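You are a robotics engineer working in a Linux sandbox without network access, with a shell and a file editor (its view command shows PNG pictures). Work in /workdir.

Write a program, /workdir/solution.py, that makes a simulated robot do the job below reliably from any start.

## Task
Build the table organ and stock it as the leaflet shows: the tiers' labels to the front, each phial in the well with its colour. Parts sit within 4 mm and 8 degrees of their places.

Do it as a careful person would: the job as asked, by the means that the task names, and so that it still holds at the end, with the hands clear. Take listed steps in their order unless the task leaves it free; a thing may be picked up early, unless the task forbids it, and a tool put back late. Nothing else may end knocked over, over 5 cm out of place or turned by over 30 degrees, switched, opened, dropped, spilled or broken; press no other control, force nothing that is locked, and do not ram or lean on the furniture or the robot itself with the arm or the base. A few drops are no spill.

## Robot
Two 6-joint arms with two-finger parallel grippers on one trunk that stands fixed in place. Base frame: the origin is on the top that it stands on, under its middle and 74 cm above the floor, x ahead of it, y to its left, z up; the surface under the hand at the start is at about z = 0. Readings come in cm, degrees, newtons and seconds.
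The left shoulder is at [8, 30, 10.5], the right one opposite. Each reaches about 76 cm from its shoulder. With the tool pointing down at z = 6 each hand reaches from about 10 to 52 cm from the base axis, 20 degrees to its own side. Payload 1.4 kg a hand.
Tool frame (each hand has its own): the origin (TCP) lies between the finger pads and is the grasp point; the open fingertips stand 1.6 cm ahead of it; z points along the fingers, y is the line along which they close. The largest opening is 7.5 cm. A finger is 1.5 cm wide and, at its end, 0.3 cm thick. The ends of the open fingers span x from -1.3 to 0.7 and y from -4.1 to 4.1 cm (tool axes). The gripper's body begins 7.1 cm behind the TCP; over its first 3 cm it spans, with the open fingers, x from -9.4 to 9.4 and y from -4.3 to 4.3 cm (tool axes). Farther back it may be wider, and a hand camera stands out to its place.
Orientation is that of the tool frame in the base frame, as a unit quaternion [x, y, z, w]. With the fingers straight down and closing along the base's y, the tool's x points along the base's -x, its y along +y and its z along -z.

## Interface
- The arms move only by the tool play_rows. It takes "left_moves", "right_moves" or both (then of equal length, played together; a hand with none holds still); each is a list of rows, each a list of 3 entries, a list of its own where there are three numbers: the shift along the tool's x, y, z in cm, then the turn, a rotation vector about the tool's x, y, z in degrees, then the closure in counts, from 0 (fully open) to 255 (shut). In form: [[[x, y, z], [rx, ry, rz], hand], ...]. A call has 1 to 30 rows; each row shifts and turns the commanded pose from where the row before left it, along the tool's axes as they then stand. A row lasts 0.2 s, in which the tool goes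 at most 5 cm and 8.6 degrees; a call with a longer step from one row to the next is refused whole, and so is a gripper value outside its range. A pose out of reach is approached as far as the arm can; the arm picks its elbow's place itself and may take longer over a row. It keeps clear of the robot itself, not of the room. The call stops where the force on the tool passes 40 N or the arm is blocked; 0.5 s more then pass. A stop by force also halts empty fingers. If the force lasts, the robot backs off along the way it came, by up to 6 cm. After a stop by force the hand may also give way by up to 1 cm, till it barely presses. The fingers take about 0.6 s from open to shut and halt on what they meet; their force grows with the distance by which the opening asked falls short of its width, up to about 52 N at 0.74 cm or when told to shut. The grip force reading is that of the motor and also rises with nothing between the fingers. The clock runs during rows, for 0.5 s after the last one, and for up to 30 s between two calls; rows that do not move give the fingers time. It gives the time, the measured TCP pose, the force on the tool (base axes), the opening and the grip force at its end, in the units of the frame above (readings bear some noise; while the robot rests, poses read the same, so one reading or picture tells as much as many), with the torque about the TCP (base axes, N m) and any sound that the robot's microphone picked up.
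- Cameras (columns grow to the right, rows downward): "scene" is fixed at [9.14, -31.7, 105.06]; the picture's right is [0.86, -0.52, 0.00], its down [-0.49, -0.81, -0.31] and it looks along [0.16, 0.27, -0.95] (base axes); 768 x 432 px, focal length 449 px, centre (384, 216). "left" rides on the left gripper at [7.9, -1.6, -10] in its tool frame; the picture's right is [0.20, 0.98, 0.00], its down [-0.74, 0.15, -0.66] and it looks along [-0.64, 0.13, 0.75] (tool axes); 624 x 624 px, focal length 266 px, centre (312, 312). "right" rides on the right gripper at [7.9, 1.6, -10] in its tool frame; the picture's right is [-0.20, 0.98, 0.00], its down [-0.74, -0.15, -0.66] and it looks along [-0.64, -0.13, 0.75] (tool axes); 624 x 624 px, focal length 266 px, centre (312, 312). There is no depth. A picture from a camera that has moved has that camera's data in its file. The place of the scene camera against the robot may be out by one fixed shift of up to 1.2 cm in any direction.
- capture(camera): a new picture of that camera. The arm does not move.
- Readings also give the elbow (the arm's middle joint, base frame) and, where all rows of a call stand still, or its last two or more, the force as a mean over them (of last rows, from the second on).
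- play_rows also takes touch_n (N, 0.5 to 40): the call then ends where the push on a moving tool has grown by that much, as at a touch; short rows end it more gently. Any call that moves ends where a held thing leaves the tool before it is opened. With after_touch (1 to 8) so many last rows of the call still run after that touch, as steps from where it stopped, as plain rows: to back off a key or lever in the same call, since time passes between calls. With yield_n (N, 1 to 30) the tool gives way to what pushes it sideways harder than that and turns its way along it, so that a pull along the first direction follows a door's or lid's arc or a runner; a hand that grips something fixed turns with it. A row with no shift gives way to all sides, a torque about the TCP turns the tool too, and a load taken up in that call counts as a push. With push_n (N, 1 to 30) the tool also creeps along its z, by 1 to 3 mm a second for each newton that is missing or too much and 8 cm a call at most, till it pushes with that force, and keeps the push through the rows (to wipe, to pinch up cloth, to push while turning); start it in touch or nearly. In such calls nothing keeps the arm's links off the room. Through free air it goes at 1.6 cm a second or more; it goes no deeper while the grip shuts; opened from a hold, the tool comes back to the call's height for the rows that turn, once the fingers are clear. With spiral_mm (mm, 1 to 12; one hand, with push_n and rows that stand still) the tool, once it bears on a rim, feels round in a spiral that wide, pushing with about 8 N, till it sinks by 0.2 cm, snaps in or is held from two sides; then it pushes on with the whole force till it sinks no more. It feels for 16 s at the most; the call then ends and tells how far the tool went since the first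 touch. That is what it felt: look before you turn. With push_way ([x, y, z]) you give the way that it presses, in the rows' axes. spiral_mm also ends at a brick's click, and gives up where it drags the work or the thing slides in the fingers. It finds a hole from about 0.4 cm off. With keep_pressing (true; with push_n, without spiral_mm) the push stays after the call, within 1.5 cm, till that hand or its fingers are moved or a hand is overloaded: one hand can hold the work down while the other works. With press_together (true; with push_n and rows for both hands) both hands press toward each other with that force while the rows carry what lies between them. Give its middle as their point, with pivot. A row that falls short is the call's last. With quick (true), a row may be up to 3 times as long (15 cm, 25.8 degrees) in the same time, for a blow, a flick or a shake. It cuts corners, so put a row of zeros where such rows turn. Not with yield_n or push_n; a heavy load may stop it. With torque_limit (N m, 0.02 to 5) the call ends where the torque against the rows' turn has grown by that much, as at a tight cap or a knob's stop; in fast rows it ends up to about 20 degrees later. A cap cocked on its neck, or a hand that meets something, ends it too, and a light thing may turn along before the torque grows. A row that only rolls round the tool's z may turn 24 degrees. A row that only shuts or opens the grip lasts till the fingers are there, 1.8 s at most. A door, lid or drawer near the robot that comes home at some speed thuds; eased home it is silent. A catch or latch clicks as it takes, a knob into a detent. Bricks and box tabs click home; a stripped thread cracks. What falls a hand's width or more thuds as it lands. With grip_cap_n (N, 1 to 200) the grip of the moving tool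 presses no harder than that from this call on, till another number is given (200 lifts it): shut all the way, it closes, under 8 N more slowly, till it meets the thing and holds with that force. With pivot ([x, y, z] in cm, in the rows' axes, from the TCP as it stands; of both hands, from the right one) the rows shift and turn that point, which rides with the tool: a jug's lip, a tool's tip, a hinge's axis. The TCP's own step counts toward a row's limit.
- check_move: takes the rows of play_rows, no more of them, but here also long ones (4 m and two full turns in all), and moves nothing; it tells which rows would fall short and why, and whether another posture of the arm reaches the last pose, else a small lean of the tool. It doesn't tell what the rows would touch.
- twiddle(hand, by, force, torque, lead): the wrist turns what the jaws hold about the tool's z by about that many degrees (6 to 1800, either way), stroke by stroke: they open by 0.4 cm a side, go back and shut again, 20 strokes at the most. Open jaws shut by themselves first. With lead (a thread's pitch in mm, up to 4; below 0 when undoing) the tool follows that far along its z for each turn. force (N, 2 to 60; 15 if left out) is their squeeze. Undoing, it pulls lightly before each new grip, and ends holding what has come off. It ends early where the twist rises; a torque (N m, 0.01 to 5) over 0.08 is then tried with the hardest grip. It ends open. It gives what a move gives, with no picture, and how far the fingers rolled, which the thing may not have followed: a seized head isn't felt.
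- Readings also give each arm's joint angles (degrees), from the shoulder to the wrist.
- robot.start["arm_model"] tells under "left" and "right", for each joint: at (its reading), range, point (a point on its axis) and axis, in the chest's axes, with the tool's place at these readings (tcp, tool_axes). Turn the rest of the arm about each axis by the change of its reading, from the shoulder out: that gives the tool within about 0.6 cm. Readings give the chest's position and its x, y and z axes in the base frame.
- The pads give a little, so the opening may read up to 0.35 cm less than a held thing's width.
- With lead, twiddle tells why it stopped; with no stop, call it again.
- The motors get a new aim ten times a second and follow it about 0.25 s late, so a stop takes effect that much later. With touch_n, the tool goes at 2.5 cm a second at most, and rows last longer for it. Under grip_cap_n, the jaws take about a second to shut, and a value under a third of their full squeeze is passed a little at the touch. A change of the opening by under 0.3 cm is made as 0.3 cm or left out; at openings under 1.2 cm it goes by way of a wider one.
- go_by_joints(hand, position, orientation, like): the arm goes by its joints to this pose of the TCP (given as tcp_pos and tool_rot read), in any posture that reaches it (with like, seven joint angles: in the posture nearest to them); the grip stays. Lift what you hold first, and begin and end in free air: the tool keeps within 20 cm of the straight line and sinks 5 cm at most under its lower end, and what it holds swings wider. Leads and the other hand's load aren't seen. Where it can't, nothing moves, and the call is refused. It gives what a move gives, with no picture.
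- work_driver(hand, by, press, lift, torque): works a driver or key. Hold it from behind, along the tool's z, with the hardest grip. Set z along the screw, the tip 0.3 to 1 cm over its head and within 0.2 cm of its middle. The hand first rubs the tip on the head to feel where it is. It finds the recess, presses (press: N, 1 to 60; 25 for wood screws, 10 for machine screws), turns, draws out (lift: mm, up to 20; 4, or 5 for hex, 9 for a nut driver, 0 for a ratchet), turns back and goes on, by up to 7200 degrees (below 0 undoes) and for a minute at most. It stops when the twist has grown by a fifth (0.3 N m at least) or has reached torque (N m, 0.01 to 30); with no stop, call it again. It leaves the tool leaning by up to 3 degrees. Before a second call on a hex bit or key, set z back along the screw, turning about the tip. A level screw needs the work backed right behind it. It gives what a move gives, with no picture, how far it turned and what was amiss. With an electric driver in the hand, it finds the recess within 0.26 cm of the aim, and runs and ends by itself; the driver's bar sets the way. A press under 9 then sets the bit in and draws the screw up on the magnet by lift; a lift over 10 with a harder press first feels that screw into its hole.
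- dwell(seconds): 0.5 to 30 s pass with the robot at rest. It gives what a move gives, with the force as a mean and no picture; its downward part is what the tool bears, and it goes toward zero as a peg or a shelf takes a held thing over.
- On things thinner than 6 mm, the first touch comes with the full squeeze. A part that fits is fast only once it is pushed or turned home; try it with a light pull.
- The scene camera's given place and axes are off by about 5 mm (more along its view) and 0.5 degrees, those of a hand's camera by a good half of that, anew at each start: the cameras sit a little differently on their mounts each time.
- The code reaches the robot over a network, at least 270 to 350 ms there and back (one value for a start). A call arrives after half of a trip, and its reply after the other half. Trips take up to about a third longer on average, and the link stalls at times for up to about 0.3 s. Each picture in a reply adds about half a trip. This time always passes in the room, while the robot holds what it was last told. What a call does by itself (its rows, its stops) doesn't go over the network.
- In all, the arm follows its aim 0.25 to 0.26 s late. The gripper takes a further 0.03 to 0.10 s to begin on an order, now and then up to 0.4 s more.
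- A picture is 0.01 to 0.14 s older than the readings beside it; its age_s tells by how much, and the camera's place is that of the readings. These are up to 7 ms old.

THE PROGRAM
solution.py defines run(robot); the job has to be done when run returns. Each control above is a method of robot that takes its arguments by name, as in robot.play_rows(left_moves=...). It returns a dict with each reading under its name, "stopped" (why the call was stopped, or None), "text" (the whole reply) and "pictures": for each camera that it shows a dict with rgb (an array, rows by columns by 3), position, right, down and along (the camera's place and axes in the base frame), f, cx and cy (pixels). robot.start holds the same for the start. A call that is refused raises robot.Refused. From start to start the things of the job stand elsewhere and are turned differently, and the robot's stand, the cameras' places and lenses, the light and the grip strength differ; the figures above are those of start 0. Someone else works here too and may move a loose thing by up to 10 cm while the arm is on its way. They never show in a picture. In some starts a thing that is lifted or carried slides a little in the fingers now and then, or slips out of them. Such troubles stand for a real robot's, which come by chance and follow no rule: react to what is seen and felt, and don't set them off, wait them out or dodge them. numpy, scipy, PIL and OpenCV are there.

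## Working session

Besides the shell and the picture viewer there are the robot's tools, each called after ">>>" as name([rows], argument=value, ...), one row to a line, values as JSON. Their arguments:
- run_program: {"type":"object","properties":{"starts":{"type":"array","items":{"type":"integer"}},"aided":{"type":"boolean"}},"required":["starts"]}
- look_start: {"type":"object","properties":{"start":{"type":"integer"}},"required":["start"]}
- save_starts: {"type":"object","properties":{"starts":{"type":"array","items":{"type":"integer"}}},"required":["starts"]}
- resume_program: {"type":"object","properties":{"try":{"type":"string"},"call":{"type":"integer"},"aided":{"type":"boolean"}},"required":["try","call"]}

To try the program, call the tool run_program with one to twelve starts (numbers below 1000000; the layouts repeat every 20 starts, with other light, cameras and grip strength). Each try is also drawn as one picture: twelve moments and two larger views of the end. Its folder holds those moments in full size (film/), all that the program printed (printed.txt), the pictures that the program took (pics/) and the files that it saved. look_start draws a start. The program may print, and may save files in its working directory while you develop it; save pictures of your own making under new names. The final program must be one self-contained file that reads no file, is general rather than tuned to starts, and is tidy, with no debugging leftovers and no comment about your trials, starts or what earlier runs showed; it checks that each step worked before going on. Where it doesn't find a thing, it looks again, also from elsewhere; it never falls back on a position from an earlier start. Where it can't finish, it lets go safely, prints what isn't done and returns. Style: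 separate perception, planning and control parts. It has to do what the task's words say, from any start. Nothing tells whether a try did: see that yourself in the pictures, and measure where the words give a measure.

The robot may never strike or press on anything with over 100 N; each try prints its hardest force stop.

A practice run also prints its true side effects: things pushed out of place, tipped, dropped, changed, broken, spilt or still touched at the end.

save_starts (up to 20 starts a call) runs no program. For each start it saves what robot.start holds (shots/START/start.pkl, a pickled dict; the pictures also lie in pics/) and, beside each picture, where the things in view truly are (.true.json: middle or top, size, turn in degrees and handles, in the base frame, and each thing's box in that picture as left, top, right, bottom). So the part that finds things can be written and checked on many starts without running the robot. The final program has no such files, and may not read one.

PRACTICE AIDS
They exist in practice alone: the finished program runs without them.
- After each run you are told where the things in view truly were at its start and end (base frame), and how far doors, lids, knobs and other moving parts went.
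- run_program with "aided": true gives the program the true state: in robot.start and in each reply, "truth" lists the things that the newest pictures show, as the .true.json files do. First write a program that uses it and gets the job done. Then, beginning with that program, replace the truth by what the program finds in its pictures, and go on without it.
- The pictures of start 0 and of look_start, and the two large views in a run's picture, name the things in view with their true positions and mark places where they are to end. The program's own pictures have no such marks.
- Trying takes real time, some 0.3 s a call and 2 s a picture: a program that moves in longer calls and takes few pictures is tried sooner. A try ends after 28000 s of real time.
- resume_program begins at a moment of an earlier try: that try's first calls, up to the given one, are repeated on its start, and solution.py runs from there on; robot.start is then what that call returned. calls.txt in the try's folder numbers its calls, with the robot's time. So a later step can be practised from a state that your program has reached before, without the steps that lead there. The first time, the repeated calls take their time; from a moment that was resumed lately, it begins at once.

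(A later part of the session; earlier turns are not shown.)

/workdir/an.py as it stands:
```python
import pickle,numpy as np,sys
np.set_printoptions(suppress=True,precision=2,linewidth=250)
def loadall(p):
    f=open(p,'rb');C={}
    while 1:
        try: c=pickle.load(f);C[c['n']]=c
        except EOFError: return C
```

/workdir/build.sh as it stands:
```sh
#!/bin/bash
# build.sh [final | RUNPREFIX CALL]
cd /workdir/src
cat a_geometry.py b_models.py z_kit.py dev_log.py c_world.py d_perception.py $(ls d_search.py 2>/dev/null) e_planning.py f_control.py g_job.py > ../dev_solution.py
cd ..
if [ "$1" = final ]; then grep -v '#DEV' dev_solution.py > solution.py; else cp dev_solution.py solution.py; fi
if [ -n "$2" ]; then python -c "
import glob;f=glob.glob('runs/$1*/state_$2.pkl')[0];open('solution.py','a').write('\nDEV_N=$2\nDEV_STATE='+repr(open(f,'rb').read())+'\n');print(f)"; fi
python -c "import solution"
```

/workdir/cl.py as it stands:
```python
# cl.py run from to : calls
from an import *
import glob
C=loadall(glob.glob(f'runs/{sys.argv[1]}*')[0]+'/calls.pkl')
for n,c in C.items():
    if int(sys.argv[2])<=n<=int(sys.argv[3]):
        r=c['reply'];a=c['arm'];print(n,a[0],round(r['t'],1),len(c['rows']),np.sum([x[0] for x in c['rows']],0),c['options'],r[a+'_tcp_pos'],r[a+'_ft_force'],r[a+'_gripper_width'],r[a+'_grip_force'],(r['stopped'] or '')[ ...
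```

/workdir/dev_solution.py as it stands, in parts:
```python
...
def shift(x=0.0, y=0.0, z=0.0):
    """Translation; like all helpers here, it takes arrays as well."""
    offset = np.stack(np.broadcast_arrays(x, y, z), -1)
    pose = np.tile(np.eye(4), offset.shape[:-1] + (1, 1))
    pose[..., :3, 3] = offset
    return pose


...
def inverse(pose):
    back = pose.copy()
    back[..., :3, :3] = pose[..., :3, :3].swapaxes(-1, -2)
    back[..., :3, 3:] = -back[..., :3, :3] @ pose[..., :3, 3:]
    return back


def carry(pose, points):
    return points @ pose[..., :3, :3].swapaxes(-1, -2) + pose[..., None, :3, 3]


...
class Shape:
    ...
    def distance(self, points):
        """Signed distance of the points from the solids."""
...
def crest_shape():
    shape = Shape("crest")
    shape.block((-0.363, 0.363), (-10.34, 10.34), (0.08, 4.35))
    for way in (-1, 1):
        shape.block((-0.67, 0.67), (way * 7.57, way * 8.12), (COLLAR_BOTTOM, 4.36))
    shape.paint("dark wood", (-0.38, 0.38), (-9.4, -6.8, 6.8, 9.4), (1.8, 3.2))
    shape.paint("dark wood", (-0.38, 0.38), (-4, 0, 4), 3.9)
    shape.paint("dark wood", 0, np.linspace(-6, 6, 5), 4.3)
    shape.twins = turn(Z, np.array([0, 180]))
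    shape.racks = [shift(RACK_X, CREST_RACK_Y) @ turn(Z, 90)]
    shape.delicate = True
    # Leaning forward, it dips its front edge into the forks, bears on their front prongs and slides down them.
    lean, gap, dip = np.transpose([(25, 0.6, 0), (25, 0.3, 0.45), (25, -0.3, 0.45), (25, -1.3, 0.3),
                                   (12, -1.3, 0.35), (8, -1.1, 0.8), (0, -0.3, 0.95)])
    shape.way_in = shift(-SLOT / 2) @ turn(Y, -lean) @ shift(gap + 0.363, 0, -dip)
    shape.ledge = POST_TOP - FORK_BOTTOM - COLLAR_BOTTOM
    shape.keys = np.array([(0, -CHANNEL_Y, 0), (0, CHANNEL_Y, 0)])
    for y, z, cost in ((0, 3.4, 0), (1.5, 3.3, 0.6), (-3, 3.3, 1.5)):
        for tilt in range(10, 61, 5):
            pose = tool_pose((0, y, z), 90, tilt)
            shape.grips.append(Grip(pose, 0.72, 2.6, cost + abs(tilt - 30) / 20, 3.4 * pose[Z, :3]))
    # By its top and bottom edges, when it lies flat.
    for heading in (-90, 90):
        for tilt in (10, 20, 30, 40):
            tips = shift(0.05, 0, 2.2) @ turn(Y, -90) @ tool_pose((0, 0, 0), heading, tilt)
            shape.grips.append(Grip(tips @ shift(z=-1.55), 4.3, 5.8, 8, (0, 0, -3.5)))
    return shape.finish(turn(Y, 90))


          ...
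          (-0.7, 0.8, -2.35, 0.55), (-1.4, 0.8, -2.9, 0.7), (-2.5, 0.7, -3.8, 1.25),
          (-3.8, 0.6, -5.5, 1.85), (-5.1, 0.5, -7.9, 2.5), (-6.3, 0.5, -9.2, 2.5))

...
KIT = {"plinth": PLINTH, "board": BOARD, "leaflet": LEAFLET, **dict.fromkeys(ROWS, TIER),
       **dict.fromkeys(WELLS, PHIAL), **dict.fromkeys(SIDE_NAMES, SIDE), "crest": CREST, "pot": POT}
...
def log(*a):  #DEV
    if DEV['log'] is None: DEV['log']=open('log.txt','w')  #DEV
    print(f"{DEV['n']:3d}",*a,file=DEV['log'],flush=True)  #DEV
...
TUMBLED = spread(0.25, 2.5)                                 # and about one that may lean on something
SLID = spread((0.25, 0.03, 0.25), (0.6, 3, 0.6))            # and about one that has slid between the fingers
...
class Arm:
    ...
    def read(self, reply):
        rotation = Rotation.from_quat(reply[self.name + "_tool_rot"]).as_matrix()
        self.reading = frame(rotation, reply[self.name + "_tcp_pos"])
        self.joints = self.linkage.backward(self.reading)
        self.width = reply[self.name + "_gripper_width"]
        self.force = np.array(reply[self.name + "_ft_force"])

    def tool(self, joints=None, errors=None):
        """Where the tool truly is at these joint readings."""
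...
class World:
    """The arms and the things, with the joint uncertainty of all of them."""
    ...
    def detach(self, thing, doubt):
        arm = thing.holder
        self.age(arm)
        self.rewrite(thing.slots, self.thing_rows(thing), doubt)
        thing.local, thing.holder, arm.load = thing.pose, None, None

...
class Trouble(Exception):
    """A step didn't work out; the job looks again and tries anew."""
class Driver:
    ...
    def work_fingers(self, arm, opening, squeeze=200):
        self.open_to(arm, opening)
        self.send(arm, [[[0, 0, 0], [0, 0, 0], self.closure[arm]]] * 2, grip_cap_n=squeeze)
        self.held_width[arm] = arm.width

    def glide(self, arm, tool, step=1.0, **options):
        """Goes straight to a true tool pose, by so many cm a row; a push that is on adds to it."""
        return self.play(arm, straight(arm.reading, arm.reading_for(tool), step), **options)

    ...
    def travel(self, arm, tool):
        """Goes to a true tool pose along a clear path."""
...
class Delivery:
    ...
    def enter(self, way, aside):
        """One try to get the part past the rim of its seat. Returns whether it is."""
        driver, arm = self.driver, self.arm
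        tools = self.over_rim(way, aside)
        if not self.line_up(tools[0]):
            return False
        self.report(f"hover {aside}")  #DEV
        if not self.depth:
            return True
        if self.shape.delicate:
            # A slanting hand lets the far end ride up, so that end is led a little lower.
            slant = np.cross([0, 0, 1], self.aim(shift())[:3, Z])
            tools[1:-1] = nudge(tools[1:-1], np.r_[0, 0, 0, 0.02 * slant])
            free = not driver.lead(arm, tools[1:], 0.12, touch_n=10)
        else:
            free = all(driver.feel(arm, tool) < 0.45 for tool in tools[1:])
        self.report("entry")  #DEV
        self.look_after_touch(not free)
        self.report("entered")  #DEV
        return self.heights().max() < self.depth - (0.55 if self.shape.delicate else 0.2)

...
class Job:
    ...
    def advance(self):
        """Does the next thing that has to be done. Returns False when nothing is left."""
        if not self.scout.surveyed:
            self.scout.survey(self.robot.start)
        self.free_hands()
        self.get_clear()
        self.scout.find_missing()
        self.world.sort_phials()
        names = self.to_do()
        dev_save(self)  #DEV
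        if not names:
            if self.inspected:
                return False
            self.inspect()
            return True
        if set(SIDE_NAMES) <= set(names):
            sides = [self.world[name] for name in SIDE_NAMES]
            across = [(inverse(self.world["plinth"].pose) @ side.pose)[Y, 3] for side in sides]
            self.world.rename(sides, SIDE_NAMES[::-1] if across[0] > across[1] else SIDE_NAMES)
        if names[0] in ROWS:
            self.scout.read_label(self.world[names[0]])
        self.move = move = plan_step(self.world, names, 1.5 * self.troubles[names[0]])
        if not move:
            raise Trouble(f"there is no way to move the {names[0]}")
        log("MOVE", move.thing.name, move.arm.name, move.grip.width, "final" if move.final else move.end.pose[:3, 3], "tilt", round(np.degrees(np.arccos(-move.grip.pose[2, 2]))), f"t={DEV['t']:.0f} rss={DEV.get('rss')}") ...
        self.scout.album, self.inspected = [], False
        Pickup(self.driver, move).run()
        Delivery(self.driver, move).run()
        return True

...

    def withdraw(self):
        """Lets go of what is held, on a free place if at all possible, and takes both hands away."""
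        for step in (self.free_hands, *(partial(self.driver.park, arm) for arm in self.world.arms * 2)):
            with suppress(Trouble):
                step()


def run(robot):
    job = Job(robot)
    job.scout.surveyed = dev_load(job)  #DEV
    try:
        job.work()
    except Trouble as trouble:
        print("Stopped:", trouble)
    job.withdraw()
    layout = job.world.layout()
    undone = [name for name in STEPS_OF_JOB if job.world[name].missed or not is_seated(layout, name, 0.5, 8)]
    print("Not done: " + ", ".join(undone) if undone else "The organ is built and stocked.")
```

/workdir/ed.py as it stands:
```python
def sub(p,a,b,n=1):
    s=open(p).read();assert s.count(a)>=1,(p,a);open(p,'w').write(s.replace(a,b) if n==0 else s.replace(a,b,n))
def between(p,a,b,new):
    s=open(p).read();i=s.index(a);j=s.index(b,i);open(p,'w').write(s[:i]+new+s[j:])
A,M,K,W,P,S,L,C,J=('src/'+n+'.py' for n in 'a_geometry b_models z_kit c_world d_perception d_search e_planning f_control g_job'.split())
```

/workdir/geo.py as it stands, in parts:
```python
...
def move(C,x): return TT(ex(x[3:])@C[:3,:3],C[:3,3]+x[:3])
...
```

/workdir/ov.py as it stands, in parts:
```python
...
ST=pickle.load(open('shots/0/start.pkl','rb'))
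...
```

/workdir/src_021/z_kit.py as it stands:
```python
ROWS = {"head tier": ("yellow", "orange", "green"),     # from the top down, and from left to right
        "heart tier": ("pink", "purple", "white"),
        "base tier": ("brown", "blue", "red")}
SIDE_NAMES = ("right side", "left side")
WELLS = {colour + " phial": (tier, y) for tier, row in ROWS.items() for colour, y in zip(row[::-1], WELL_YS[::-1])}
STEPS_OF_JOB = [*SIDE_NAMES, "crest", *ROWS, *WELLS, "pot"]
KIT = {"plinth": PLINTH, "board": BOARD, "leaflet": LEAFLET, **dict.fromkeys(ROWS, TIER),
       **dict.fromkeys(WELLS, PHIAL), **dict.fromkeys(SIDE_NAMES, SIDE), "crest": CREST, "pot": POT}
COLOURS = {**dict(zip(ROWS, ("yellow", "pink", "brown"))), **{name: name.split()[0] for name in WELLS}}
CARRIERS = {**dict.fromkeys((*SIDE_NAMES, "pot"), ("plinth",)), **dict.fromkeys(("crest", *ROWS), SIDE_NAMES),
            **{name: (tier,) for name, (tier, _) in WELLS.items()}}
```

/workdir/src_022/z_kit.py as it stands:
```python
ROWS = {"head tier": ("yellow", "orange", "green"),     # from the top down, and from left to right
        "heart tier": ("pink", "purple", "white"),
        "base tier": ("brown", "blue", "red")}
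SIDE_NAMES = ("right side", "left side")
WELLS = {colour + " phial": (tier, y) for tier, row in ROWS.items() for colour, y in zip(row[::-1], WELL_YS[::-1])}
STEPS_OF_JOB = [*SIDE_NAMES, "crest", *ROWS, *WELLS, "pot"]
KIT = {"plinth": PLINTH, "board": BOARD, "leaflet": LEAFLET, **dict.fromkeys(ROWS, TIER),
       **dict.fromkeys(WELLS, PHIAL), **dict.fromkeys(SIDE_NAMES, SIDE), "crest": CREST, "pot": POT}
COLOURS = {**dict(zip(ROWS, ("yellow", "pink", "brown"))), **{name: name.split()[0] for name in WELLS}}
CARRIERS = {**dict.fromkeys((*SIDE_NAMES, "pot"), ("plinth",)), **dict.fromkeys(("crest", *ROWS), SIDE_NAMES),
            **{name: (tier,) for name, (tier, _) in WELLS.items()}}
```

```bash
cd /workdir; cat gp.py; python gp.py 023_start96 547 548 549 550 551; python cl.py 023_start96 546 553; python ov.py 023_start96 1 2 545 547 r545:0,0,624,624 r547:0,0,624,624
```

```text
# gp.py run look call : gaps of the hand at a call, with the estimate of a look
from ov import *
run=glob.glob(f'runs/{sys.argv[1]}*')[0];L=loadall(run+'/looks.pkl');Cc=loadall(run+'/calls.pkl')
w,a,p=scene(run,L,int(sys.argv[2]))
for n in sys.argv[3:]:
    a.read(Cc[int(n)]['reply']);T=a.tool();b=hand_balls(a.width,a.sign);pts=carry(T,b[:,:3])
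    print(n,'tool',T[:3,3],'z',T[:3,2],'x',T[:3,0],'table',(pts[:,2]-b[:,3]).min().round(2),b[(pts[:,2]-b[:,3]).argmin()])
    for t in w.known():
        d=t.shape.distance(carry(inverse(t.pose),pts))-b[:,3]
        if d.min()<1.5: print('   ',t.name,d.min().round(2),b[d.argmin()],pts[d.argmin()])
548 tool [24.24 29.55  4.72] z [ 0.02 -0.75 -0.66] x [ 0.01 -0.66  0.75] table 1.98 [-9.2   4.64 -6.3   0.  ]
    pot 1.03 [-0.55  2.14  1.55  0.  ] [22.13 28.71  3.27]
549 tool [24.32 28.29  3.65] z [ 0.02 -0.75 -0.66] x [ 0.01 -0.66  0.75] table 0.95 [-9.2   4.64 -6.3   0.  ]
    board 1.06 [-0.55  2.44  1.55  0.  ] [21.91 27.45  2.2 ]
    pot 0.69 [0.12 2.14 1.55 0.  ] [22.21 27.01  2.71]
550 tool [24.31 28.23  3.63] z [ 0.02 -0.75 -0.66] x [ 0.01 -0.66  0.75] table 0.92 [-9.2   4.64 -6.3   0.  ]
    board 1.05 [-0.55 -2.44  1.55  0.  ] [26.76 27.49  2.19]
    pot 0.71 [0.12 2.14 1.55 0.  ] [22.19 26.95  2.7 ]
551 tool [24.29 28.13  3.63] z [ 0.01 -0.75 -0.66] x [ 0.01 -0.66  0.75] table 0.92 [-9.2  -4.64 -6.3   0.  ]
    board 1.05 [-0.55 -2.44  1.55  0.  ] [26.74 27.38  2.19]
    pot 0.74 [0.12 2.14 1.55 0.  ] [22.17 26.85  2.7 ]
546 l 967.7 5 [0.08 0.1  2.4 ] {'touch_n': 8} [24.1, 29.59, 4.93] [-0.2, 1.7, 0.0] 4.28 0.1 
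548 l 969.3 1 [-0.06  0.03  0.28] {} [24.06, 29.4, 4.71] [0.4, 0.3, -0.9] 4.28 0.0 
549 l 971.6 8 [-0.1  -0.06  2.82] {'touch_n': 8} [24.13, 28.15, 3.62] [-1.5, -0.8, 0.8] 4.28 0.1 stopped in row 7 (left hand): the force on the tool changed by as much as was asked; the c
550 l 972.9 3 [-0.1   0.03  1.17] {'touch_n': 8} [24.11, 28.09, 3.6] [-0.1, -1.1, 0.0] 4.28 0.0 stopped in row 2 (left hand): the force on the tool changed by as much as was asked; the c
551 l 974.1 3 [-0.13  0.01  1.11] {'touch_n': 8} [24.09, 27.99, 3.6] [-1.3, -0.5, 0.6] 4.28 0.0 stopped in row 2 (left hand): the force on the tool changed by as much as was asked; the c
552 l 977.4 12 [-0.18 -0.02 -4.41] {} [24.19, 31.42, 6.33] [0.1, -0.4, -0.4] 4.28 0.0 
553 l 982.1 6 [ 4.23  0.13 -3.42] {} [23.93, 30.59, 11.61] [0.2, 0.6, -1.2] 4.28 0.0 
```

View /workdir/v/a.png

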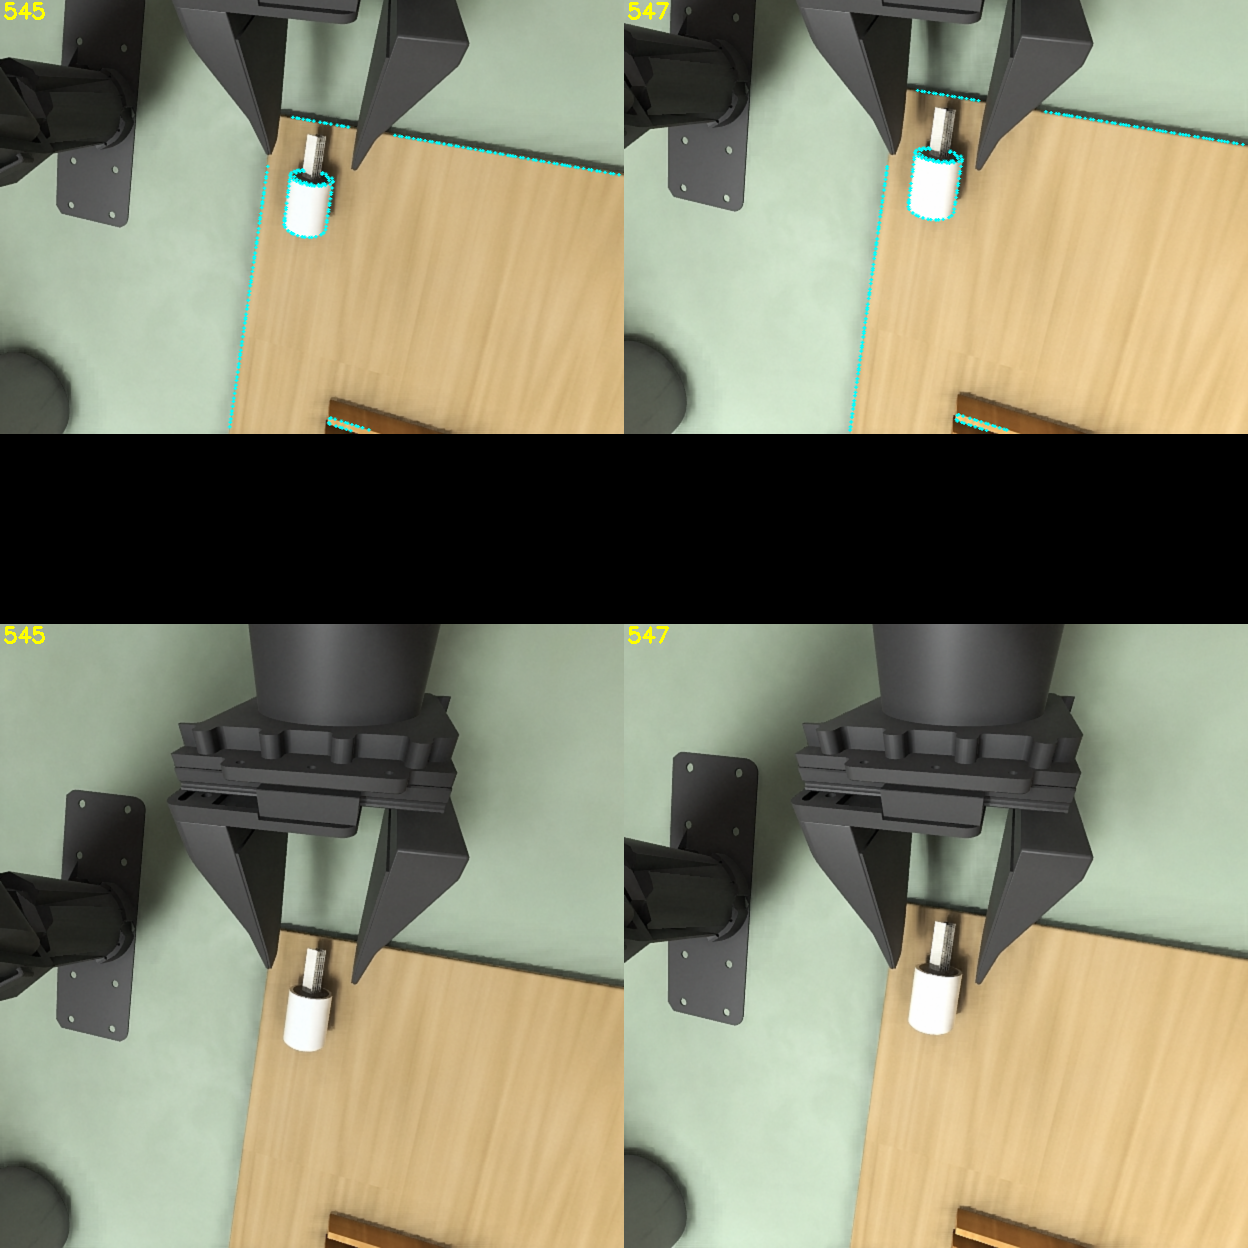

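```bash
cd /workdir; cat hg.py; python gp.py 021_start68 528 529 530 531 2>&1 | tail -12
```

```text
# hull-model gaps at all calls following a look
from ov import *
def hull_balls(o):
    return np.array([(x,s*y,z,0) for z,x,t in((-.7,-3.0,.55),(-1.4,-3.8,.7),(-2.5,-5.0,1.25),(-3.8,-6.45,1.85)) for y in(o/2,o/2+t) for s in(-1,1)])
for run in sorted(glob.glob('runs/021*')+glob.glob('runs/016*')):
    L=loadall(run+'/looks.pkl');Cc=loadall(run+'/calls.pkl');ns=sorted(L);out=[]
    w=World(ST)
    for n,c in Cc.items():
        prev=[m for m in ns if m<n and L[m]['arm']==c['arm']]
        if not prev or n<14: continue
        l=L[prev[-1]];a=w.arms[c['arm']=='right'];a.errors=l['errors'].copy();a.read(c['reply']);T=a.tool()
        b=hull_balls(a.width);pts=carry(T,b[:,:3]);b0=hand_balls(a.width,a.sign);b0=b0[b0[:,2]<-.5];p0=carry(T,b0[:,:3])
        for k,P in l['poses'].items():
            if k in l['held']: continue
            d=KIT[k].distance(carry(inverse(P),pts)).min()
            if d<.25: out.append(f"{n}{'T' if c['reply']['stopped'] else ''} {k} {d:.2f}/{(KIT[k].distance(carry(inverse(P),p0))-b0[:,3]).min():.2f}")
    print(run,out[:14])
Traceback (most recent call last):
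  File "/workdir/gp.py", line 4, in <module>
    w,a,p=scene(run,L,int(sys.argv[2]))
          ~~~~~^^^^^^^^^^^^^^^^^^^^^^^^
  File "/workdir/ov.py", line 13, in scene
    l=L[n];w=World(ST);a=w.arms[l['arm']=='right'];a.joints=a.seen_at=l['joints'];a.errors=l['errors'].copy();a.width=l['width']
      ~^^^
KeyError: 528
```

```bash
cd /workdir; cat > hg2.py <<'EOF'
from ov import *
def hb(o):
    return np.array([(x,s*y,z,0) for z,x,t in((-5.1,-9.3,2.5),) for y in(o/2,o/2+t) for s in(-1,1)])
for run in sorted(glob.glob('runs/021*')+glob.glob('runs/016*')+glob.glob('runs/023*')):
    L=loadall(run+'/looks.pkl');Cc=loadall(run+'/calls.pkl');ns=sorted(L);out=[]
    w=World(ST)
    for n,c in Cc.items():
        prev=[m for m in ns if m<n and L[m]['arm']==c['arm']]
        if not prev or n<14: continue
        l=L[prev[-1]];a=w.arms[c['arm']=='right'];a.errors=l['errors'].copy();a.read(c['reply']);T=a.tool()
        b=hb(a.width);pts=carry(T,b[:,:3])
        if pts[:,2].min()<.6: out.append(f"{n}{'T' if c['reply']['stopped'] else ''} table {pts[:,2].min():.2f}")
        for k,P in l['poses'].items():
            if k in l['held']: continue
            d=KIT[k].distance(carry(inverse(P),pts)).min()
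            if d<.5: out.append(f"{n}{'T' if c['reply']['stopped'] else ''} {k} {d:.2f}")
    print(run,out[:14])
EOF
OMP_NUM_THREADS=1 python hg2.py
```

```text
runs/016_start22 ['76 left side 0.17']
runs/016_start40 ['65 left side 0.29', '185 crest -0.11', '187 crest 0.04', '188 crest 0.06', '189 crest 0.08', '190 crest 0.02', '191 crest 0.02', '192 crest 0.05', '193 crest -0.26', '194 crest -0.33', '195 crest 0.17', '197 crest 0.46', '198 crest 0.38', '199 crest 0.40']
runs/016_start43 ['71 left side 0.19']
runs/016_start45 ['70 left side 0.39']
runs/016_start47 ['65 left side 0.31']
runs/016_start56 ['65 left side 0.32']
runs/021_start22 ['72 left side 0.27']
runs/021_start45 ['69 left side 0.29']
runs/021_start62 ['61 left side 0.32']
runs/021_start68 ['61 left side 0.31', '528T table -0.01', '529T table -0.03', '530T table -0.10']
runs/021_start71 []
runs/021_start74 ['66 left side 0.25']
runs/021_start77 ['64 left side 0.27']
runs/021_start79 ['66 left side 0.26']
runs/023_start83 ['63 left side 0.17']
runs/023_start84 ['63 left side 0.20', '89 right side 0.29', '91 right side -0.07', '93 right side -0.12', '94 right side 0.02']
runs/023_start87 ['67 left side 0.30']
runs/023_start91 ['112 left side 0.30']
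runs/023_start95 ['69 left side 0.25', '608T board -0.03', '609 board -0.05', '610 board -0.08', '611 board -0.13', '612 board -0.23', '613 board -0.23', '615 board -0.18']
runs/023_start96 ['64 left side 0.23', '549T table 0.08', '550T table 0.05', '551T table 0.05']
```

```bash
cd /workdir; cat > /tmp/e1.py <<'EOF'
from ed import *
sub(M,'''          (-3.8, 0.6, -5.5, 1.85), (-5.1, 0.5, -7.9, 2.5), (-6.3, 0.5, -9.2, 2.5))''','''          (-3.8, 0.6, -5.5, 1.85), (-4.5, 0.6, -7.3, 2.2), (-5.1, 0.5, -9.3, 2.5), (-6.3, 0.5, -9.3, 2.5))''')
sub(C,"0.02 * slant","0.008 * slant")
sub(M,'''[(25, 0.6, 0), (25, 0.3, 0.45), (25, -0.3, 0.45), (25, -1.3, 0.3),
                                   (12, -1.3, 0.35),''','''[(25, 0.6, 0), (25, 0.3, 0.52), (25, -0.3, 0.52), (25, -1.3, 0.37),
                                   (12, -1.3, 0.42),''')
EOF
python /tmp/e1.py; awk '$1>=92 && $1<=107' runs/023_start83/log.txt | cut -c1-170; echo; awk '$1>=210 && $1<=232' runs/023_start83/log.txt | cut -c1-170; echo; awk '$1>=162 && $1<=190' runs/023_start84/log.txt | cut -c1-170; echo; awk '$1>=218 && $1<=234' runs/023_start91/log.txt | cut -c1-170
```

```text
 93   look r [ 0.01 -0.01  0.01] [-0.02 -0.05  0.04] 8 
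 93   before grip [-0.01 -0.05 -0.01]
 94   width 0.7 0.72
 96   STOP stopped in row 3 (right hand): the held thing left the tool; the commanded pose is now the measured one
 97 TROUBLE the crest slipped out of the hand
 99 MISSING ['crest']
101   look r [-0.04  0.04  0.03] [0.1  0.02 0.16] 7 
101 MISSING ['crest']
103   look r [ 0.    0.02 -0.01] [-0.2   0.   -0.36] 10 
103   search crest none 1 0.77 0.56 [ 54.73 -51.45   7.65] -104 0.94
103 MISSING ['crest']
105   look r [-0.02  0.   -0.  ] [ 0.16 -0.07  0.12] 7 
105   search crest FOUND 1 1.04 0.79 [ 28.94 -28.58   3.24] 90 1.0
105 MOVE crest right 0.72 final tilt 40 t=212 rss=421
107   look r [ 0.   -0.02  0.  ] [-0.03  0.03 -0.06] 9 

210   width 2.07 2.1
213   look r [-0.03  0.01 -0.  ] [0.05 0.08 0.01] 2 base:76/439
213   in hand [ 0.02 -0.   -0.01] [0.23 0.2  0.08] 2.07
214   STOP stopped in row 12 (right hand): the held thing left the tool; the commanded pose is now the measured one
215 TROUBLE the base tier slipped out of the hand
217 MISSING ['base tier']
219   look r [ 0.02 -0.01  0.01] [-0.04 -0.07 -0.  ] 1 
219 MISSING ['base tier']
221   look r [ 0.03 -0.01 -0.02] [-0.07 -0.02 -0.25] 6 
221   search base tier FOUND 1 1.16 0.93 [ 33.64 -39.65   2.03] 111 1.0
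221 MOVE base tier right 2.1 final tilt 20 t=425 rss=444
223   look r [-0.02  0.04  0.03] [ 0.08 -0.04  0.15] 3 
225   look r [-0.03  0.04  0.  ] [ 0.1   0.09 -0.04] 2 
227   look r [ 0.01 -0.03 -0.  ] [-0.06 -0.02 -0.07] 2 
230   look r [-0.  0. -0.] [ 0.   -0.    0.03] 1 boar:39/97
230   before grip [-0.    0.02 -0.08]
231   width 2.07 2.1

162   look r [-0.   -0.   -0.01] [ 0.01  0.02 -0.03] 3 
162   before grip [ 0.    0.06 -0.03]
163   width 2.06 2.1
166   look r [-0.02 -0.01 -0.03] [ 0.    0.06 -0.01] 3 hear:75/391
166   in hand [ 0.05  0.   -0.04] [ 0.12 -0.01 -0.05] 2.06
167   STOP stopped in row 5 (right hand): the held thing left the tool; the commanded pose is now the measured one
168 TROUBLE the heart tier slipped out of the hand
170 MISSING ['heart tier']
172   look r [-0.02  0.   -0.01] [-0.04  0.11  0.11] 2 
172 MISSING ['heart tier']
174   look r [ 0.05 -0.02  0.02] [-0.09 -0.16 -0.19] 3 
174   search heart tier FOUND 1 1.03 0.83 [ 35.42 -44.31   2.08] -91 1.0
174 MOVE heart tier right 2.1 final tilt 20 t=334 rss=446
176   look r [-0.01 -0.   -0.  ] [ 0.05  0.04 -0.07] 3 
177   refit heart tier 0.22 0.46 [-0.39  0.69 -1.3  -7.78 -0.27  0.42]
178   look r [-0.03  0.06  0.02] [0.18 0.03 0.12] 2 boar:42/109 hear:22/394!
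178 TROUBLE the heart tier isn't where it was
178 MISSING ['heart tier']
179   refit heart tier 0.09 0.5 [-0.71  1.84 -0.48 -2.73  2.22 -0.5 ]
180   look r [ 0.04 -0.02  0.  ] [-0.1  -0.12  0.  ] 1 boar:32/173 hear:9/360!
180   search heart tier FOUND 0 1.11 0.93 [ 29.82 -42.2    2.05] 91 1.0
180 MOVE heart tier right 2.1 final tilt 20 t=347 rss=446
182   look r [ 0.01 -0.03  0.  ] [-0.07 -0.03 -0.17] 3 boar:42/163
184   look r [-0.05  0.01  0.02] [0.07 0.12 0.08] 3 boar:43/140
186   look r [-0.    0.01  0.  ] [-0.04 -0.04  0.1 ] 3 
188   look r [-0.01  0.02 -0.  ] [ 0.03 -0.01  0.03] 3 
188   before grip [ 0.01  0.01 -0.05]
189   width 2.06 2.1

218   look r [ 0.01  0.01 -0.03] [ 0.02  0.01 -0.02] 3 boar:43/51
218   before grip [-0.01 -0.06  0.07]
219   width 2.07 2.1
222   look r [-0.01  0.01  0.01] [0.05 0.11 0.06] 3 hear:74/446
222   in hand [-0.11  0.02 -0.07] [ 0.16 -0.25 -0.07] 2.07
223   STOP stopped in row 7 (right hand): the held thing left the tool; the commanded pose is now the measured one
224 TROUBLE the heart tier slipped out of the hand
226 MISSING ['heart tier']
228   look r [ 0.03 -0.12  0.  ] [-0.24 -0.11 -0.4 ] 3 boar:45/130
228 MISSING ['heart tier']
230   look r [0.03 0.03 0.  ] [ 0.1  -0.14  0.24] 2 boar:37/178
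230   search heart tier FOUND 1 1.13 0.91 [ 38.59 -46.08   2.11] 93 1.0
230 MOVE heart tier right 2.1 final tilt 20 t=471 rss=504
232   look r [-0.04 -0.03 -0.03] [-0.06  0.12 -0.03] 3 
234   look r [0.   0.05 0.  ] [ 0.09 -0.01  0.07] 3 
```

```bash
cd /workdir; cat > /tmp/e1.py <<'EOF'
from ed import *
between(J,'    def withdraw(self):','def run(robot)','''    def let_go(self):
        """The last resort: lowers a load till it rests on something, where it was taken if possible, and opens."""
        if self.move and self.move.arm.load:
            driver, (thing, arm, grip, start, *_) = self.driver, self.move
            with suppress(Trouble):
                driver.travel(arm, shift(z=3) @ start.pose @ grip.pose)
            height = carry(thing.pose, thing.shape.corners)[:, Z].min() if arm.load else 0
            driver.glide(arm, shift(z=-height) @ arm.tool(), 0.2, touch_n=6)
            if arm.load:
                self.world.detach(thing, TUMBLED)
            driver.work_fingers(arm, grip.opening)
            driver.glide(arm, arm.tool() @ shift(*grip.away), 0.6)

    def withdraw(self):
        """Lets go of what is held, on a free place if at all possible, and takes both hands away."""
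        for step in (self.free_hands, self.let_go, *(partial(self.driver.park, arm) for arm in self.world.arms * 2)):
            with suppress(Trouble):
                step()


''')
sub(J,'''        if not move:
            raise Trouble(f"there is no way''','''        if not move:
            self.world[names[0]].missed = True
            raise Trouble(f"there is no way''')
EOF
python /tmp/e1.py; ./build.sh; export OMP_NUM_THREADS=1; (python mock.py 0 2 4 8 11 15 16 19 > /tmp/m1.txt 2>&1 &  python mock.py 1 3 5 7 14 17 9 > /tmp/m2.txt 2>&1; wait); cat /tmp/m1.txt /tmp/m2.txt | cut -c1-150
```

```text
== 0 The organ is built and stocked.
  cpu 7s sim 642s calls 444 gap 0.47
== 2 The organ is built and stocked.
  cpu 8s sim 633s calls 439 gap 0.44
== 4 The organ is built and stocked.
  cpu 9s sim 644s calls 445 gap 0.31
not in truth red phial [25.  16.   1.2]
== 8 The organ is built and stocked.
  cpu 17s sim 718s calls 508 gap 0.19
    MOVE heart tier right 4.55 [ 37.31 -29.93   1.2 ] tilt 10 t=195 rss=None
    MOVE pot left 2.7 [24.52 21.22  2.6 ] tilt 100 t=616 rss=None
    MOVE pot left 2.7 [24.24  8.35  1.2 ] tilt 55 t=644 rss=None
== 11 The organ is built and stocked.
  cpu 17s sim 736s calls 512 gap 0.32
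    MOVE crest right 0.72 [ 34.57 -58.19   0.  ] tilt 30 t=33 rss=None
    MOVE pot left 2.7 [23.99 41.11  1.4 ] tilt 110 t=626 rss=None
    MOVE pot left 2.7 [44.5  29.37  1.2 ] tilt 55 t=657 rss=None
== 15 The organ is built and stocked.
  cpu 17s sim 737s calls 514 gap 0.35
    MOVE green phial left 2.65 [45.05 39.23  0.  ] tilt 25 t=271 rss=None
    MOVE pot left 2.7 [26.78 25.14  2.6 ] tilt 80 t=625 rss=None
    MOVE pot left 2.7 [37.18 25.07  1.2 ] tilt 55 t=653 rss=None
== 16 The organ is built and stocked.
  cpu 14s sim 704s calls 488 gap 0.38
    MOVE pot left 2.7 [19.56 34.49  1.4 ] tilt 100 t=595 rss=None
    MOVE pot left 2.7 [37.38 29.18  1.2 ] tilt 55 t=625 rss=None
not in truth red phial [20.  11.   1.2]
== 19 The organ is built and stocked.
  cpu 16s sim 693s calls 483 gap 0.23
    MOVE pot left 2.7 [23.42 31.74  1.4 ] tilt 90 t=586 rss=None
    MOVE pot left 2.7 [39.   23.21  1.2 ] tilt 55 t=616 rss=None
not in truth red phial [25.  16.   1.2]
== 1 The organ is built and stocked.
  cpu 7s sim 639s calls 444 gap 0.47
not in truth red phial [20.  11.   1.2]
== 3 The organ is built and stocked.
  cpu 8s sim 645s calls 442 gap 0.45
== 5 The organ is built and stocked.
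  cpu 8s sim 669s calls 463 gap 0.23
    MOVE heart tier right 4.55 [ 23.19 -61.94   0.  ] tilt 10 t=190 rss=None
== 7 The organ is built and stocked.
  cpu 7s sim 617s calls 438 gap 0.23
== 14 The organ is built and stocked.
  cpu 7s sim 658s calls 464 gap 0.45
    MOVE heart tier right 2.1 [ 34.48 -33.58   1.2 ] tilt 10 t=191 rss=None
== 17 The organ is built and stocked.
  cpu 6s sim 610s calls 436 gap 0.23
not in truth red phial [25.  16.   1.2]
== 9 The organ is built and stocked.
  cpu 6s sim 638s calls 443 gap 0.47
```

>>> run_program(starts=[100,106,110,113,118,119])

```text
start 100: the program ran to its end; ended at 903 s after 550 calls; force stops 0; side effects: none; picture: runs/025_start100/film.png
truly, at the start (base frame, cm): stepped organ side middle [34.5, 5.5, 8.7], turned -90.0 degrees; stepped organ side middle [34.5, 10.0, 8.7], turned -90.0 degrees; organ crest board middle [34.5, -23.5, 3.4], turned 0.0 degrees; base note tier middle [34.5, -37.3, 2.1], turned -180.0 degrees; brown capped phial middle [31.2, 22.0, 4.2], turned -90.0 degrees; blue capped phial middle [37.4, 28.0, 4.2], turned -90.0 degrees; red capped phial middle [24.8, 17.9, 4.2], turned -90.0 degrees; heart note tier middle [34.5, -45.1, 2.1], turned -180.0 degrees; pink capped phial middle [35.7, 16.6, 4.2], turned -45.0 degrees; purple capped phial middle [24.5, 29.3, 4.2], turned 31.0 degrees; white capped phial middle [31.2, 16.0, 4.2], turned -90.0 degrees; head note tier middle [34.5, -29.5, 2.1], turned -180.0 degrees; yellow capped phial middle [37.4, 22.0, 4.2], turned -90.0 degrees; orange capped phial middle [25.0, 22.0, 4.2], turned -90.0 degrees; green capped phial middle [31.2, 28.0, 4.2], turned -90.0 degrees; china blotter pot middle [46.3, 20.1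, 4.3], turned 162.0 degrees
truly, at the end (base frame, cm): stepped organ side middle [35.5, -17.8, 10.3], turned -90.0 degrees; stepped organ side middle [35.5, -0.2, 10.3], turned -90.0 degrees; organ crest board middle [42.9, -9.1, 17.5], turned 90.0 degrees; base note tier middle [29.3, -9.0, 6.1], turned -90.0 degrees; brown capped phial middle [29.4, -3.9, 8.7], turned -92.0 degrees; blue capped phial middle [29.3, -9.0, 8.7], turned -105.0 degrees; red capped phial middle [29.4, -13.9, 8.7], turned -137.0 degrees; heart note tier middle [34.4, -9.0, 8.7], turned -90.0 degrees; pink capped phial middle [34.3, -4.1, 11.3], turned -34.0 degrees; purple capped phial middle [34.4, -9.0, 11.3], turned -19.0 degrees; white capped phial middle [34.4, -14.0, 11.3], turned -101.0 degrees; head note tier middle [39.4, -9.1, 11.3], turned -90.0 degrees; yellow capped phial middle [39.4, -4.1, 13.9], turned -87.0 degrees; orange capped phial middle [39.4, -9.1, 13.9], turned -178.0 degrees; green capped phial middle [39.4, -14.1, 13.9], turned -140.0 degrees; china blotter pot middle [24.3, -9.1, 5.9], turned 170.0 degrees
The organ is built and stocked.

start 106: the program ran to its end; ended at 891 s after 506 calls; force stops 0; side effects: none; picture: runs/025_start106/film.png
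truly, at the start (base frame, cm): stepped organ side middle [34.5, 5.5, 8.7], turned -90.0 degrees; stepped organ side middle [34.5, 10.0, 8.7], turned -90.0 degrees; organ crest board middle [34.5, -23.5, 3.4], turned 0.0 degrees; base note tier middle [34.5, -37.3, 2.1], turned -180.0 degrees; brown capped phial middle [31.2, 22.0, 4.2], turned -90.0 degrees; blue capped phial middle [37.4, 28.0, 4.2], turned -90.0 degrees; red capped phial middle [25.0, 16.0, 4.2], turned -90.0 degrees; heart note tier middle [34.5, -45.1, 2.1], turned -180.0 degrees; pink capped phial middle [37.4, 16.0, 4.2], turned -90.0 degrees; purple capped phial middle [25.0, 28.0, 4.2], turned -90.0 degrees; white capped phial middle [31.2, 16.0, 4.2], turned -90.0 degrees; head note tier middle [34.5, -29.5, 2.1], turned -180.0 degrees; yellow capped phial middle [37.4, 22.0, 4.2], turned -90.0 degrees; orange capped phial middle [25.0, 22.0, 4.2], turned -90.0 degrees; green capped phial middle [31.2, 28.0, 4.2], turned -90.0 degrees; china blotter pot middle [42.3, 21.7, 4.3], turned 83.0 degrees
truly, at the end (base frame, cm): stepped organ side middle [35.5, -17.8, 10.3], turned -90.0 degrees; stepped organ side middle [35.5, -0.2, 10.3], turned -90.0 degrees; organ crest board middle [43.0, -9.0, 17.5], turned 90.0 degrees; base note tier middle [29.4, -9.0, 6.1], turned -90.0 degrees; brown capped phial middle [29.4, -4.0, 8.7], turned -95.0 degrees; blue capped phial middle [29.4, -8.9, 8.7], turned -107.0 degrees; red capped phial middle [29.4, -13.9, 8.7], turned -134.0 degrees; heart note tier middle [34.3, -9.0, 8.7], turned -90.0 degrees; pink capped phial middle [34.3, -4.0, 11.3], turned -87.0 degrees; purple capped phial middle [34.4, -8.9, 11.3], turned -135.0 degrees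; white capped phial middle [34.3, -13.9, 11.3], turned -145.0 degrees; head note tier middle [39.3, -9.1, 11.3], turned -90.0 degrees; yellow capped phial middle [39.4, -4.0, 13.9], turned -90.0 degrees; orange capped phial middle [39.4, -9.1, 13.9], turned -161.0 degrees; green capped phial middle [39.4, -14.1, 13.9], turned -143.0 degrees; china blotter pot middle [24.3, -9.1, 5.9], turned 90.0 degrees
The organ is built and stocked.

start 110: the program ran to its end; ended at 909 s after 513 calls; force stops 0; side effects: none; picture: runs/025_start110/film.png
truly, at the start (base frame, cm): stepped organ side middle [34.5, 5.5, 8.7], turned -90.0 degrees; stepped organ side middle [34.5, 10.0, 8.7], turned -90.0 degrees; organ crest board middle [34.5, -23.5, 3.4], turned 0.0 degrees; base note tier middle [34.5, -37.3, 2.1], turned -180.0 degrees; brown capped phial middle [31.2, 22.0, 4.2], turned -90.0 degrees; blue capped phial middle [37.4, 28.0, 4.2], turned -90.0 degrees; red capped phial middle [25.7, 17.3, 4.2], turned 90.0 degrees; heart note tier middle [34.5, -45.1, 2.1], turned -180.0 degrees; pink capped phial middle [35.9, 16.0, 4.2], turned -159.0 degrees; purple capped phial middle [25.0, 28.0, 4.2], turned -90.0 degrees; white capped phial middle [31.2, 16.0, 4.2], turned -90.0 degrees; head note tier middle [34.5, -29.5, 2.1], turned -180.0 degrees; yellow capped phial middle [37.4, 22.0, 4.2], turned -90.0 degrees; orange capped phial middle [25.0, 22.0, 4.2], turned -90.0 degrees; green capped phial middle [32.7, 28.2, 4.2], turned -99.0 degrees; china blotter pot middle [42.7, 17.3, 4.3], turned -169.0 degrees
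truly, at the end (base frame, cm): stepped organ side middle [35.5, -17.8, 10.3], turned -90.0 degrees; stepped organ side middle [35.5, -0.2, 10.3], turned -90.0 degrees; organ crest board middle [42.9, -9.0, 17.5], turned 90.0 degrees; base note tier middle [29.4, -9.1, 6.1], turned -90.0 degrees; brown capped phial middle [29.4, -4.1, 8.7], turned -90.0 degrees; blue capped phial middle [29.5, -9.1, 8.7], turned -101.0 degrees; red capped phial middle [29.4, -14.1, 8.7], turned 45.0 degrees; heart note tier middle [34.4, -9.1, 8.7], turned -90.0 degrees; pink capped phial middle [34.4, -4.1, 11.3], turned -147.0 degrees; purple capped phial middle [34.4, -9.1, 11.3], turned -122.0 degrees; white capped phial middle [34.4, -14.1, 11.3], turned -97.0 degrees; head note tier middle [39.4, -9.1, 11.3], turned -90.0 degrees; yellow capped phial middle [39.4, -4.1, 13.9], turned -91.0 degrees; orange capped phial middle [39.4, -9.0, 13.9], turned 176.0 degrees; green capped phial middle [39.4, -14.1, 13.9], turned -131.0 degrees; china blotter pot middle [24.3, -9.1, 5.9], turned -155.0 degrees
The organ is built and stocked.

start 113: the program ran to its end; ended at 940 s after 540 calls; force stops 0; side effects: none; picture: runs/025_start113/film.png
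truly, at the start (base frame, cm): stepped organ side middle [34.5, 5.5, 8.7], turned -90.0 degrees; stepped organ side middle [34.5, 10.0, 8.7], turned -90.0 degrees; organ crest board middle [34.5, -23.5, 3.4], turned 0.0 degrees; base note tier middle [34.5, -37.3, 2.1], turned -180.0 degrees; brown capped phial middle [31.2, 22.0, 4.2], turned -90.0 degrees; blue capped phial middle [37.4, 28.0, 4.2], turned -90.0 degrees; red capped phial middle [25.0, 16.0, 4.2], turned -90.0 degrees; heart note tier middle [34.5, -45.1, 2.1], turned -180.0 degrees; pink capped phial middle [37.4, 16.0, 4.2], turned -90.0 degrees; purple capped phial middle [25.0, 28.0, 4.2], turned -90.0 degrees; white capped phial middle [31.2, 16.0, 4.2], turned -90.0 degrees; head note tier middle [34.5, -29.5, 2.1], turned -180.0 degrees; yellow capped phial middle [37.4, 22.0, 4.2], turned -90.0 degrees; orange capped phial middle [24.4, 23.1, 4.2], turned 44.0 degrees; green capped phial middle [31.2, 28.0, 4.2], turned -90.0 degrees; china blotter pot middle [45.0, 17.5, 4.3], turned 153.0 degrees
truly, at the end (base frame, cm): stepped organ side middle [35.5, -17.9, 10.3], turned -90.0 degrees; stepped organ side middle [35.5, -0.2, 10.3], turned -90.0 degrees; organ crest board middle [42.9, -8.9, 17.5], turned 90.0 degrees; base note tier middle [29.3, -9.1, 6.1], turned -90.0 degrees; brown capped phial middle [29.4, -4.1, 8.7], turned -92.0 degrees; blue capped phial middle [29.4, -9.1, 8.7], turned -106.0 degrees; red capped phial middle [29.4, -14.0, 8.7], turned -129.0 degrees; heart note tier middle [34.4, -9.0, 8.7], turned -90.0 degrees; pink capped phial middle [34.4, -4.0, 11.3], turned -85.0 degrees; purple capped phial middle [34.4, -9.1, 11.3], turned -133.0 degrees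; white capped phial middle [34.4, -14.1, 11.3], turned -144.0 degrees; head note tier middle [39.4, -9.0, 11.3], turned -90.0 degrees; yellow capped phial middle [39.4, -4.0, 13.9], turned -89.0 degrees; orange capped phial middle [39.4, -9.0, 13.9], turned -23.0 degrees; green capped phial middle [39.4, -14.1, 13.9], turned -143.0 degrees; china blotter pot middle [24.2, -9.1, 5.9], turned 156.0 degrees
The organ is built and stocked.

start 118: the program ran to its end; ended at 916 s after 507 calls; force stops 0; side effects: none; picture: runs/025_start118/film.png
truly, at the start (base frame, cm): stepped organ side middle [34.5, 5.5, 8.7], turned -90.0 degrees; stepped organ side middle [34.5, 10.0, 8.7], turned -90.0 degrees; organ crest board middle [34.5, -23.5, 3.4], turned 0.0 degrees; base note tier middle [34.5, -37.3, 2.1], turned -180.0 degrees; brown capped phial middle [31.2, 22.0, 4.2], turned -90.0 degrees; blue capped phial middle [37.4, 28.0, 4.2], turned -90.0 degrees; red capped phial middle [25.0, 16.0, 4.2], turned -90.0 degrees; heart note tier middle [34.5, -45.1, 2.1], turned -180.0 degrees; pink capped phial middle [37.4, 16.0, 4.2], turned -90.0 degrees; purple capped phial middle [24.9, 28.9, 4.2], turned 9.0 degrees; white capped phial middle [31.2, 16.0, 4.2], turned -90.0 degrees; head note tier middle [34.5, -29.5, 2.1], turned -180.0 degrees; yellow capped phial middle [37.4, 22.0, 4.2], turned -90.0 degrees; green capped phial middle [31.2, 28.0, 4.2], turned -90.0 degrees; china blotter pot middle [47.0, 22.0, 4.3], turned -23.0 degrees; table organ plinth middle [33.5, -9.0, 2.6], turned -90.0 degrees
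truly, at the end (base frame, cm): stepped organ side middle [35.5, -17.8, 10.3], turned -90.0 degrees; stepped organ side middle [35.5, -0.2, 10.3], turned -90.0 degrees; organ crest board middle [42.9, -8.9, 17.5], turned 90.0 degrees; base note tier middle [29.4, -9.0, 6.1], turned -90.0 degrees; brown capped phial middle [29.5, -4.1, 8.7], turned -80.0 degrees; blue capped phial middle [29.4, -9.0, 8.7], turned -103.0 degrees; red capped phial middle [29.4, -14.0, 8.7], turned -136.0 degrees; heart note tier middle [34.3, -9.0, 8.7], turned -90.0 degrees; pink capped phial middle [34.3, -4.0, 11.3], turned -81.0 degrees; purple capped phial middle [34.4, -9.0, 11.3], turned 32.0 degrees; white capped phial middle [34.4, -14.0, 11.3], turned -142.0 degrees; head note tier middle [39.4, -9.0, 11.3], turned -90.0 degrees; yellow capped phial middle [39.4, -4.1, 13.9], turned -86.0 degrees; orange capped phial middle [39.4, -9.0, 13.9], turned -14.0 degrees; green capped phial middle [39.4, -14.1, 13.9], turned -141.0 degrees; china blotter pot middle [24.3, -9.0, 5.9], turned -22.0 degrees
The organ is built and stocked.

start 119: the program ran to its end; ended at 1041 s after 605 calls; force stops 0; side effects: none; picture: runs/025_start119/film.png
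truly, at the start (base frame, cm): stepped organ side middle [29.5, 0.5, 8.7], turned -90.0 degrees; stepped organ side middle [29.5, 5.0, 8.7], turned -90.0 degrees; organ crest board middle [29.5, -28.5, 3.4], turned 0.0 degrees; base note tier middle [29.5, -42.3, 2.1], turned -180.0 degrees; brown capped phial middle [26.2, 17.0, 4.2], turned -90.0 degrees; blue capped phial middle [32.4, 23.0, 4.2], turned -90.0 degrees; heart note tier middle [29.5, -50.1, 2.1], turned -180.0 degrees; pink capped phial middle [32.4, 11.0, 4.2], turned -90.0 degrees; purple capped phial middle [20.0, 23.0, 4.2], turned -90.0 degrees; white capped phial middle [27.5, 10.2, 4.2], turned 24.0 degrees; head note tier middle [29.5, -34.5, 2.1], turned -180.0 degrees; yellow capped phial middle [30.7, 16.7, 4.2], turned -98.0 degrees; orange capped phial middle [20.0, 17.0, 4.2], turned -90.0 degrees; green capped phial middle [27.5, 22.2, 4.2], turned -157.0 degrees; china blotter pot middle [47.3, 19.1, 1.4], turned -92.0 degrees; table organ plinth middle [28.5, -14.0, 2.6], turned -90.0 degrees
truly, at the end (base frame, cm): stepped organ side middle [30.5, -22.8, 10.3], turned -90.0 degrees; stepped organ side middle [30.5, -5.2, 10.3], turned -90.0 degrees; organ crest board middle [37.9, -14.0, 17.5], turned 90.0 degrees; base note tier middle [24.3, -14.0, 6.1], turned -90.0 degrees; brown capped phial middle [24.2, -9.0, 8.7], turned -87.0 degrees; blue capped phial middle [24.3, -14.1, 8.7], turned -92.0 degrees; red capped phial middle [24.4, -18.9, 8.7], turned -140.0 degrees; heart note tier middle [29.4, -14.0, 8.7], turned -90.0 degrees; pink capped phial middle [29.4, -9.1, 11.3], turned -74.0 degrees; purple capped phial middle [29.5, -14.0, 11.3], turned -165.0 degrees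; white capped phial middle [29.4, -19.0, 11.3], turned 1.0 degrees; head note tier middle [34.3, -14.0, 11.3], turned -90.0 degrees; yellow capped phial middle [34.4, -9.0, 13.9], turned -100.0 degrees; orange capped phial middle [34.4, -14.0, 13.9], turned -168.0 degrees; green capped phial middle [34.4, -19.1, 13.9], turned 129.0 degrees; china blotter pot middle [19.3, -14.1, 5.9], turned -142.0 degrees
The organ is built and stocked.
```

```bash
cd /workdir; cat > sm.sh <<'EOF'
#!/bin/bash
for r in runs/$1_*; do echo == $r $(grep -o 'rss=[0-9]*' $r/log.txt | tail -1) SLID $(grep -c SLID $r/log.txt) refit $(grep -c refit $r/log.txt) MISSING $(grep -c MISSING $r/log.txt) moves $(grep -c MOVE $r/log.txt); awk '/MOVE/{m=$3" "$4;k=0} /TROUBLE|STOP|SOUND|SET DOWN|held off/{print substr($0,1,130)} /hover/{if(++k>1)print $1,"retry",m}' $r/log.txt; done
EOF
chmod +x sm.sh; ./sm.sh 025
```

```text
== runs/025_start100 rss=455 SLID 0 refit 0 MISSING 0 moves 16
298 retry orange phial
== runs/025_start106 rss=438 SLID 0 refit 2 MISSING 0 moves 16
== runs/025_start110 rss=486 SLID 0 refit 4 MISSING 0 moves 16
== runs/025_start113 rss=461 SLID 1 refit 0 MISSING 0 moves 16
== runs/025_start118 rss=425 SLID 0 refit 1 MISSING 0 moves 16
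== runs/025_start119 rss=463 SLID 2 refit 1 MISSING 4 moves 19
 81 TROUBLE the left side has slid in the fingers
 81 SET DOWN 61 [28.48  4.93  1.19]
```

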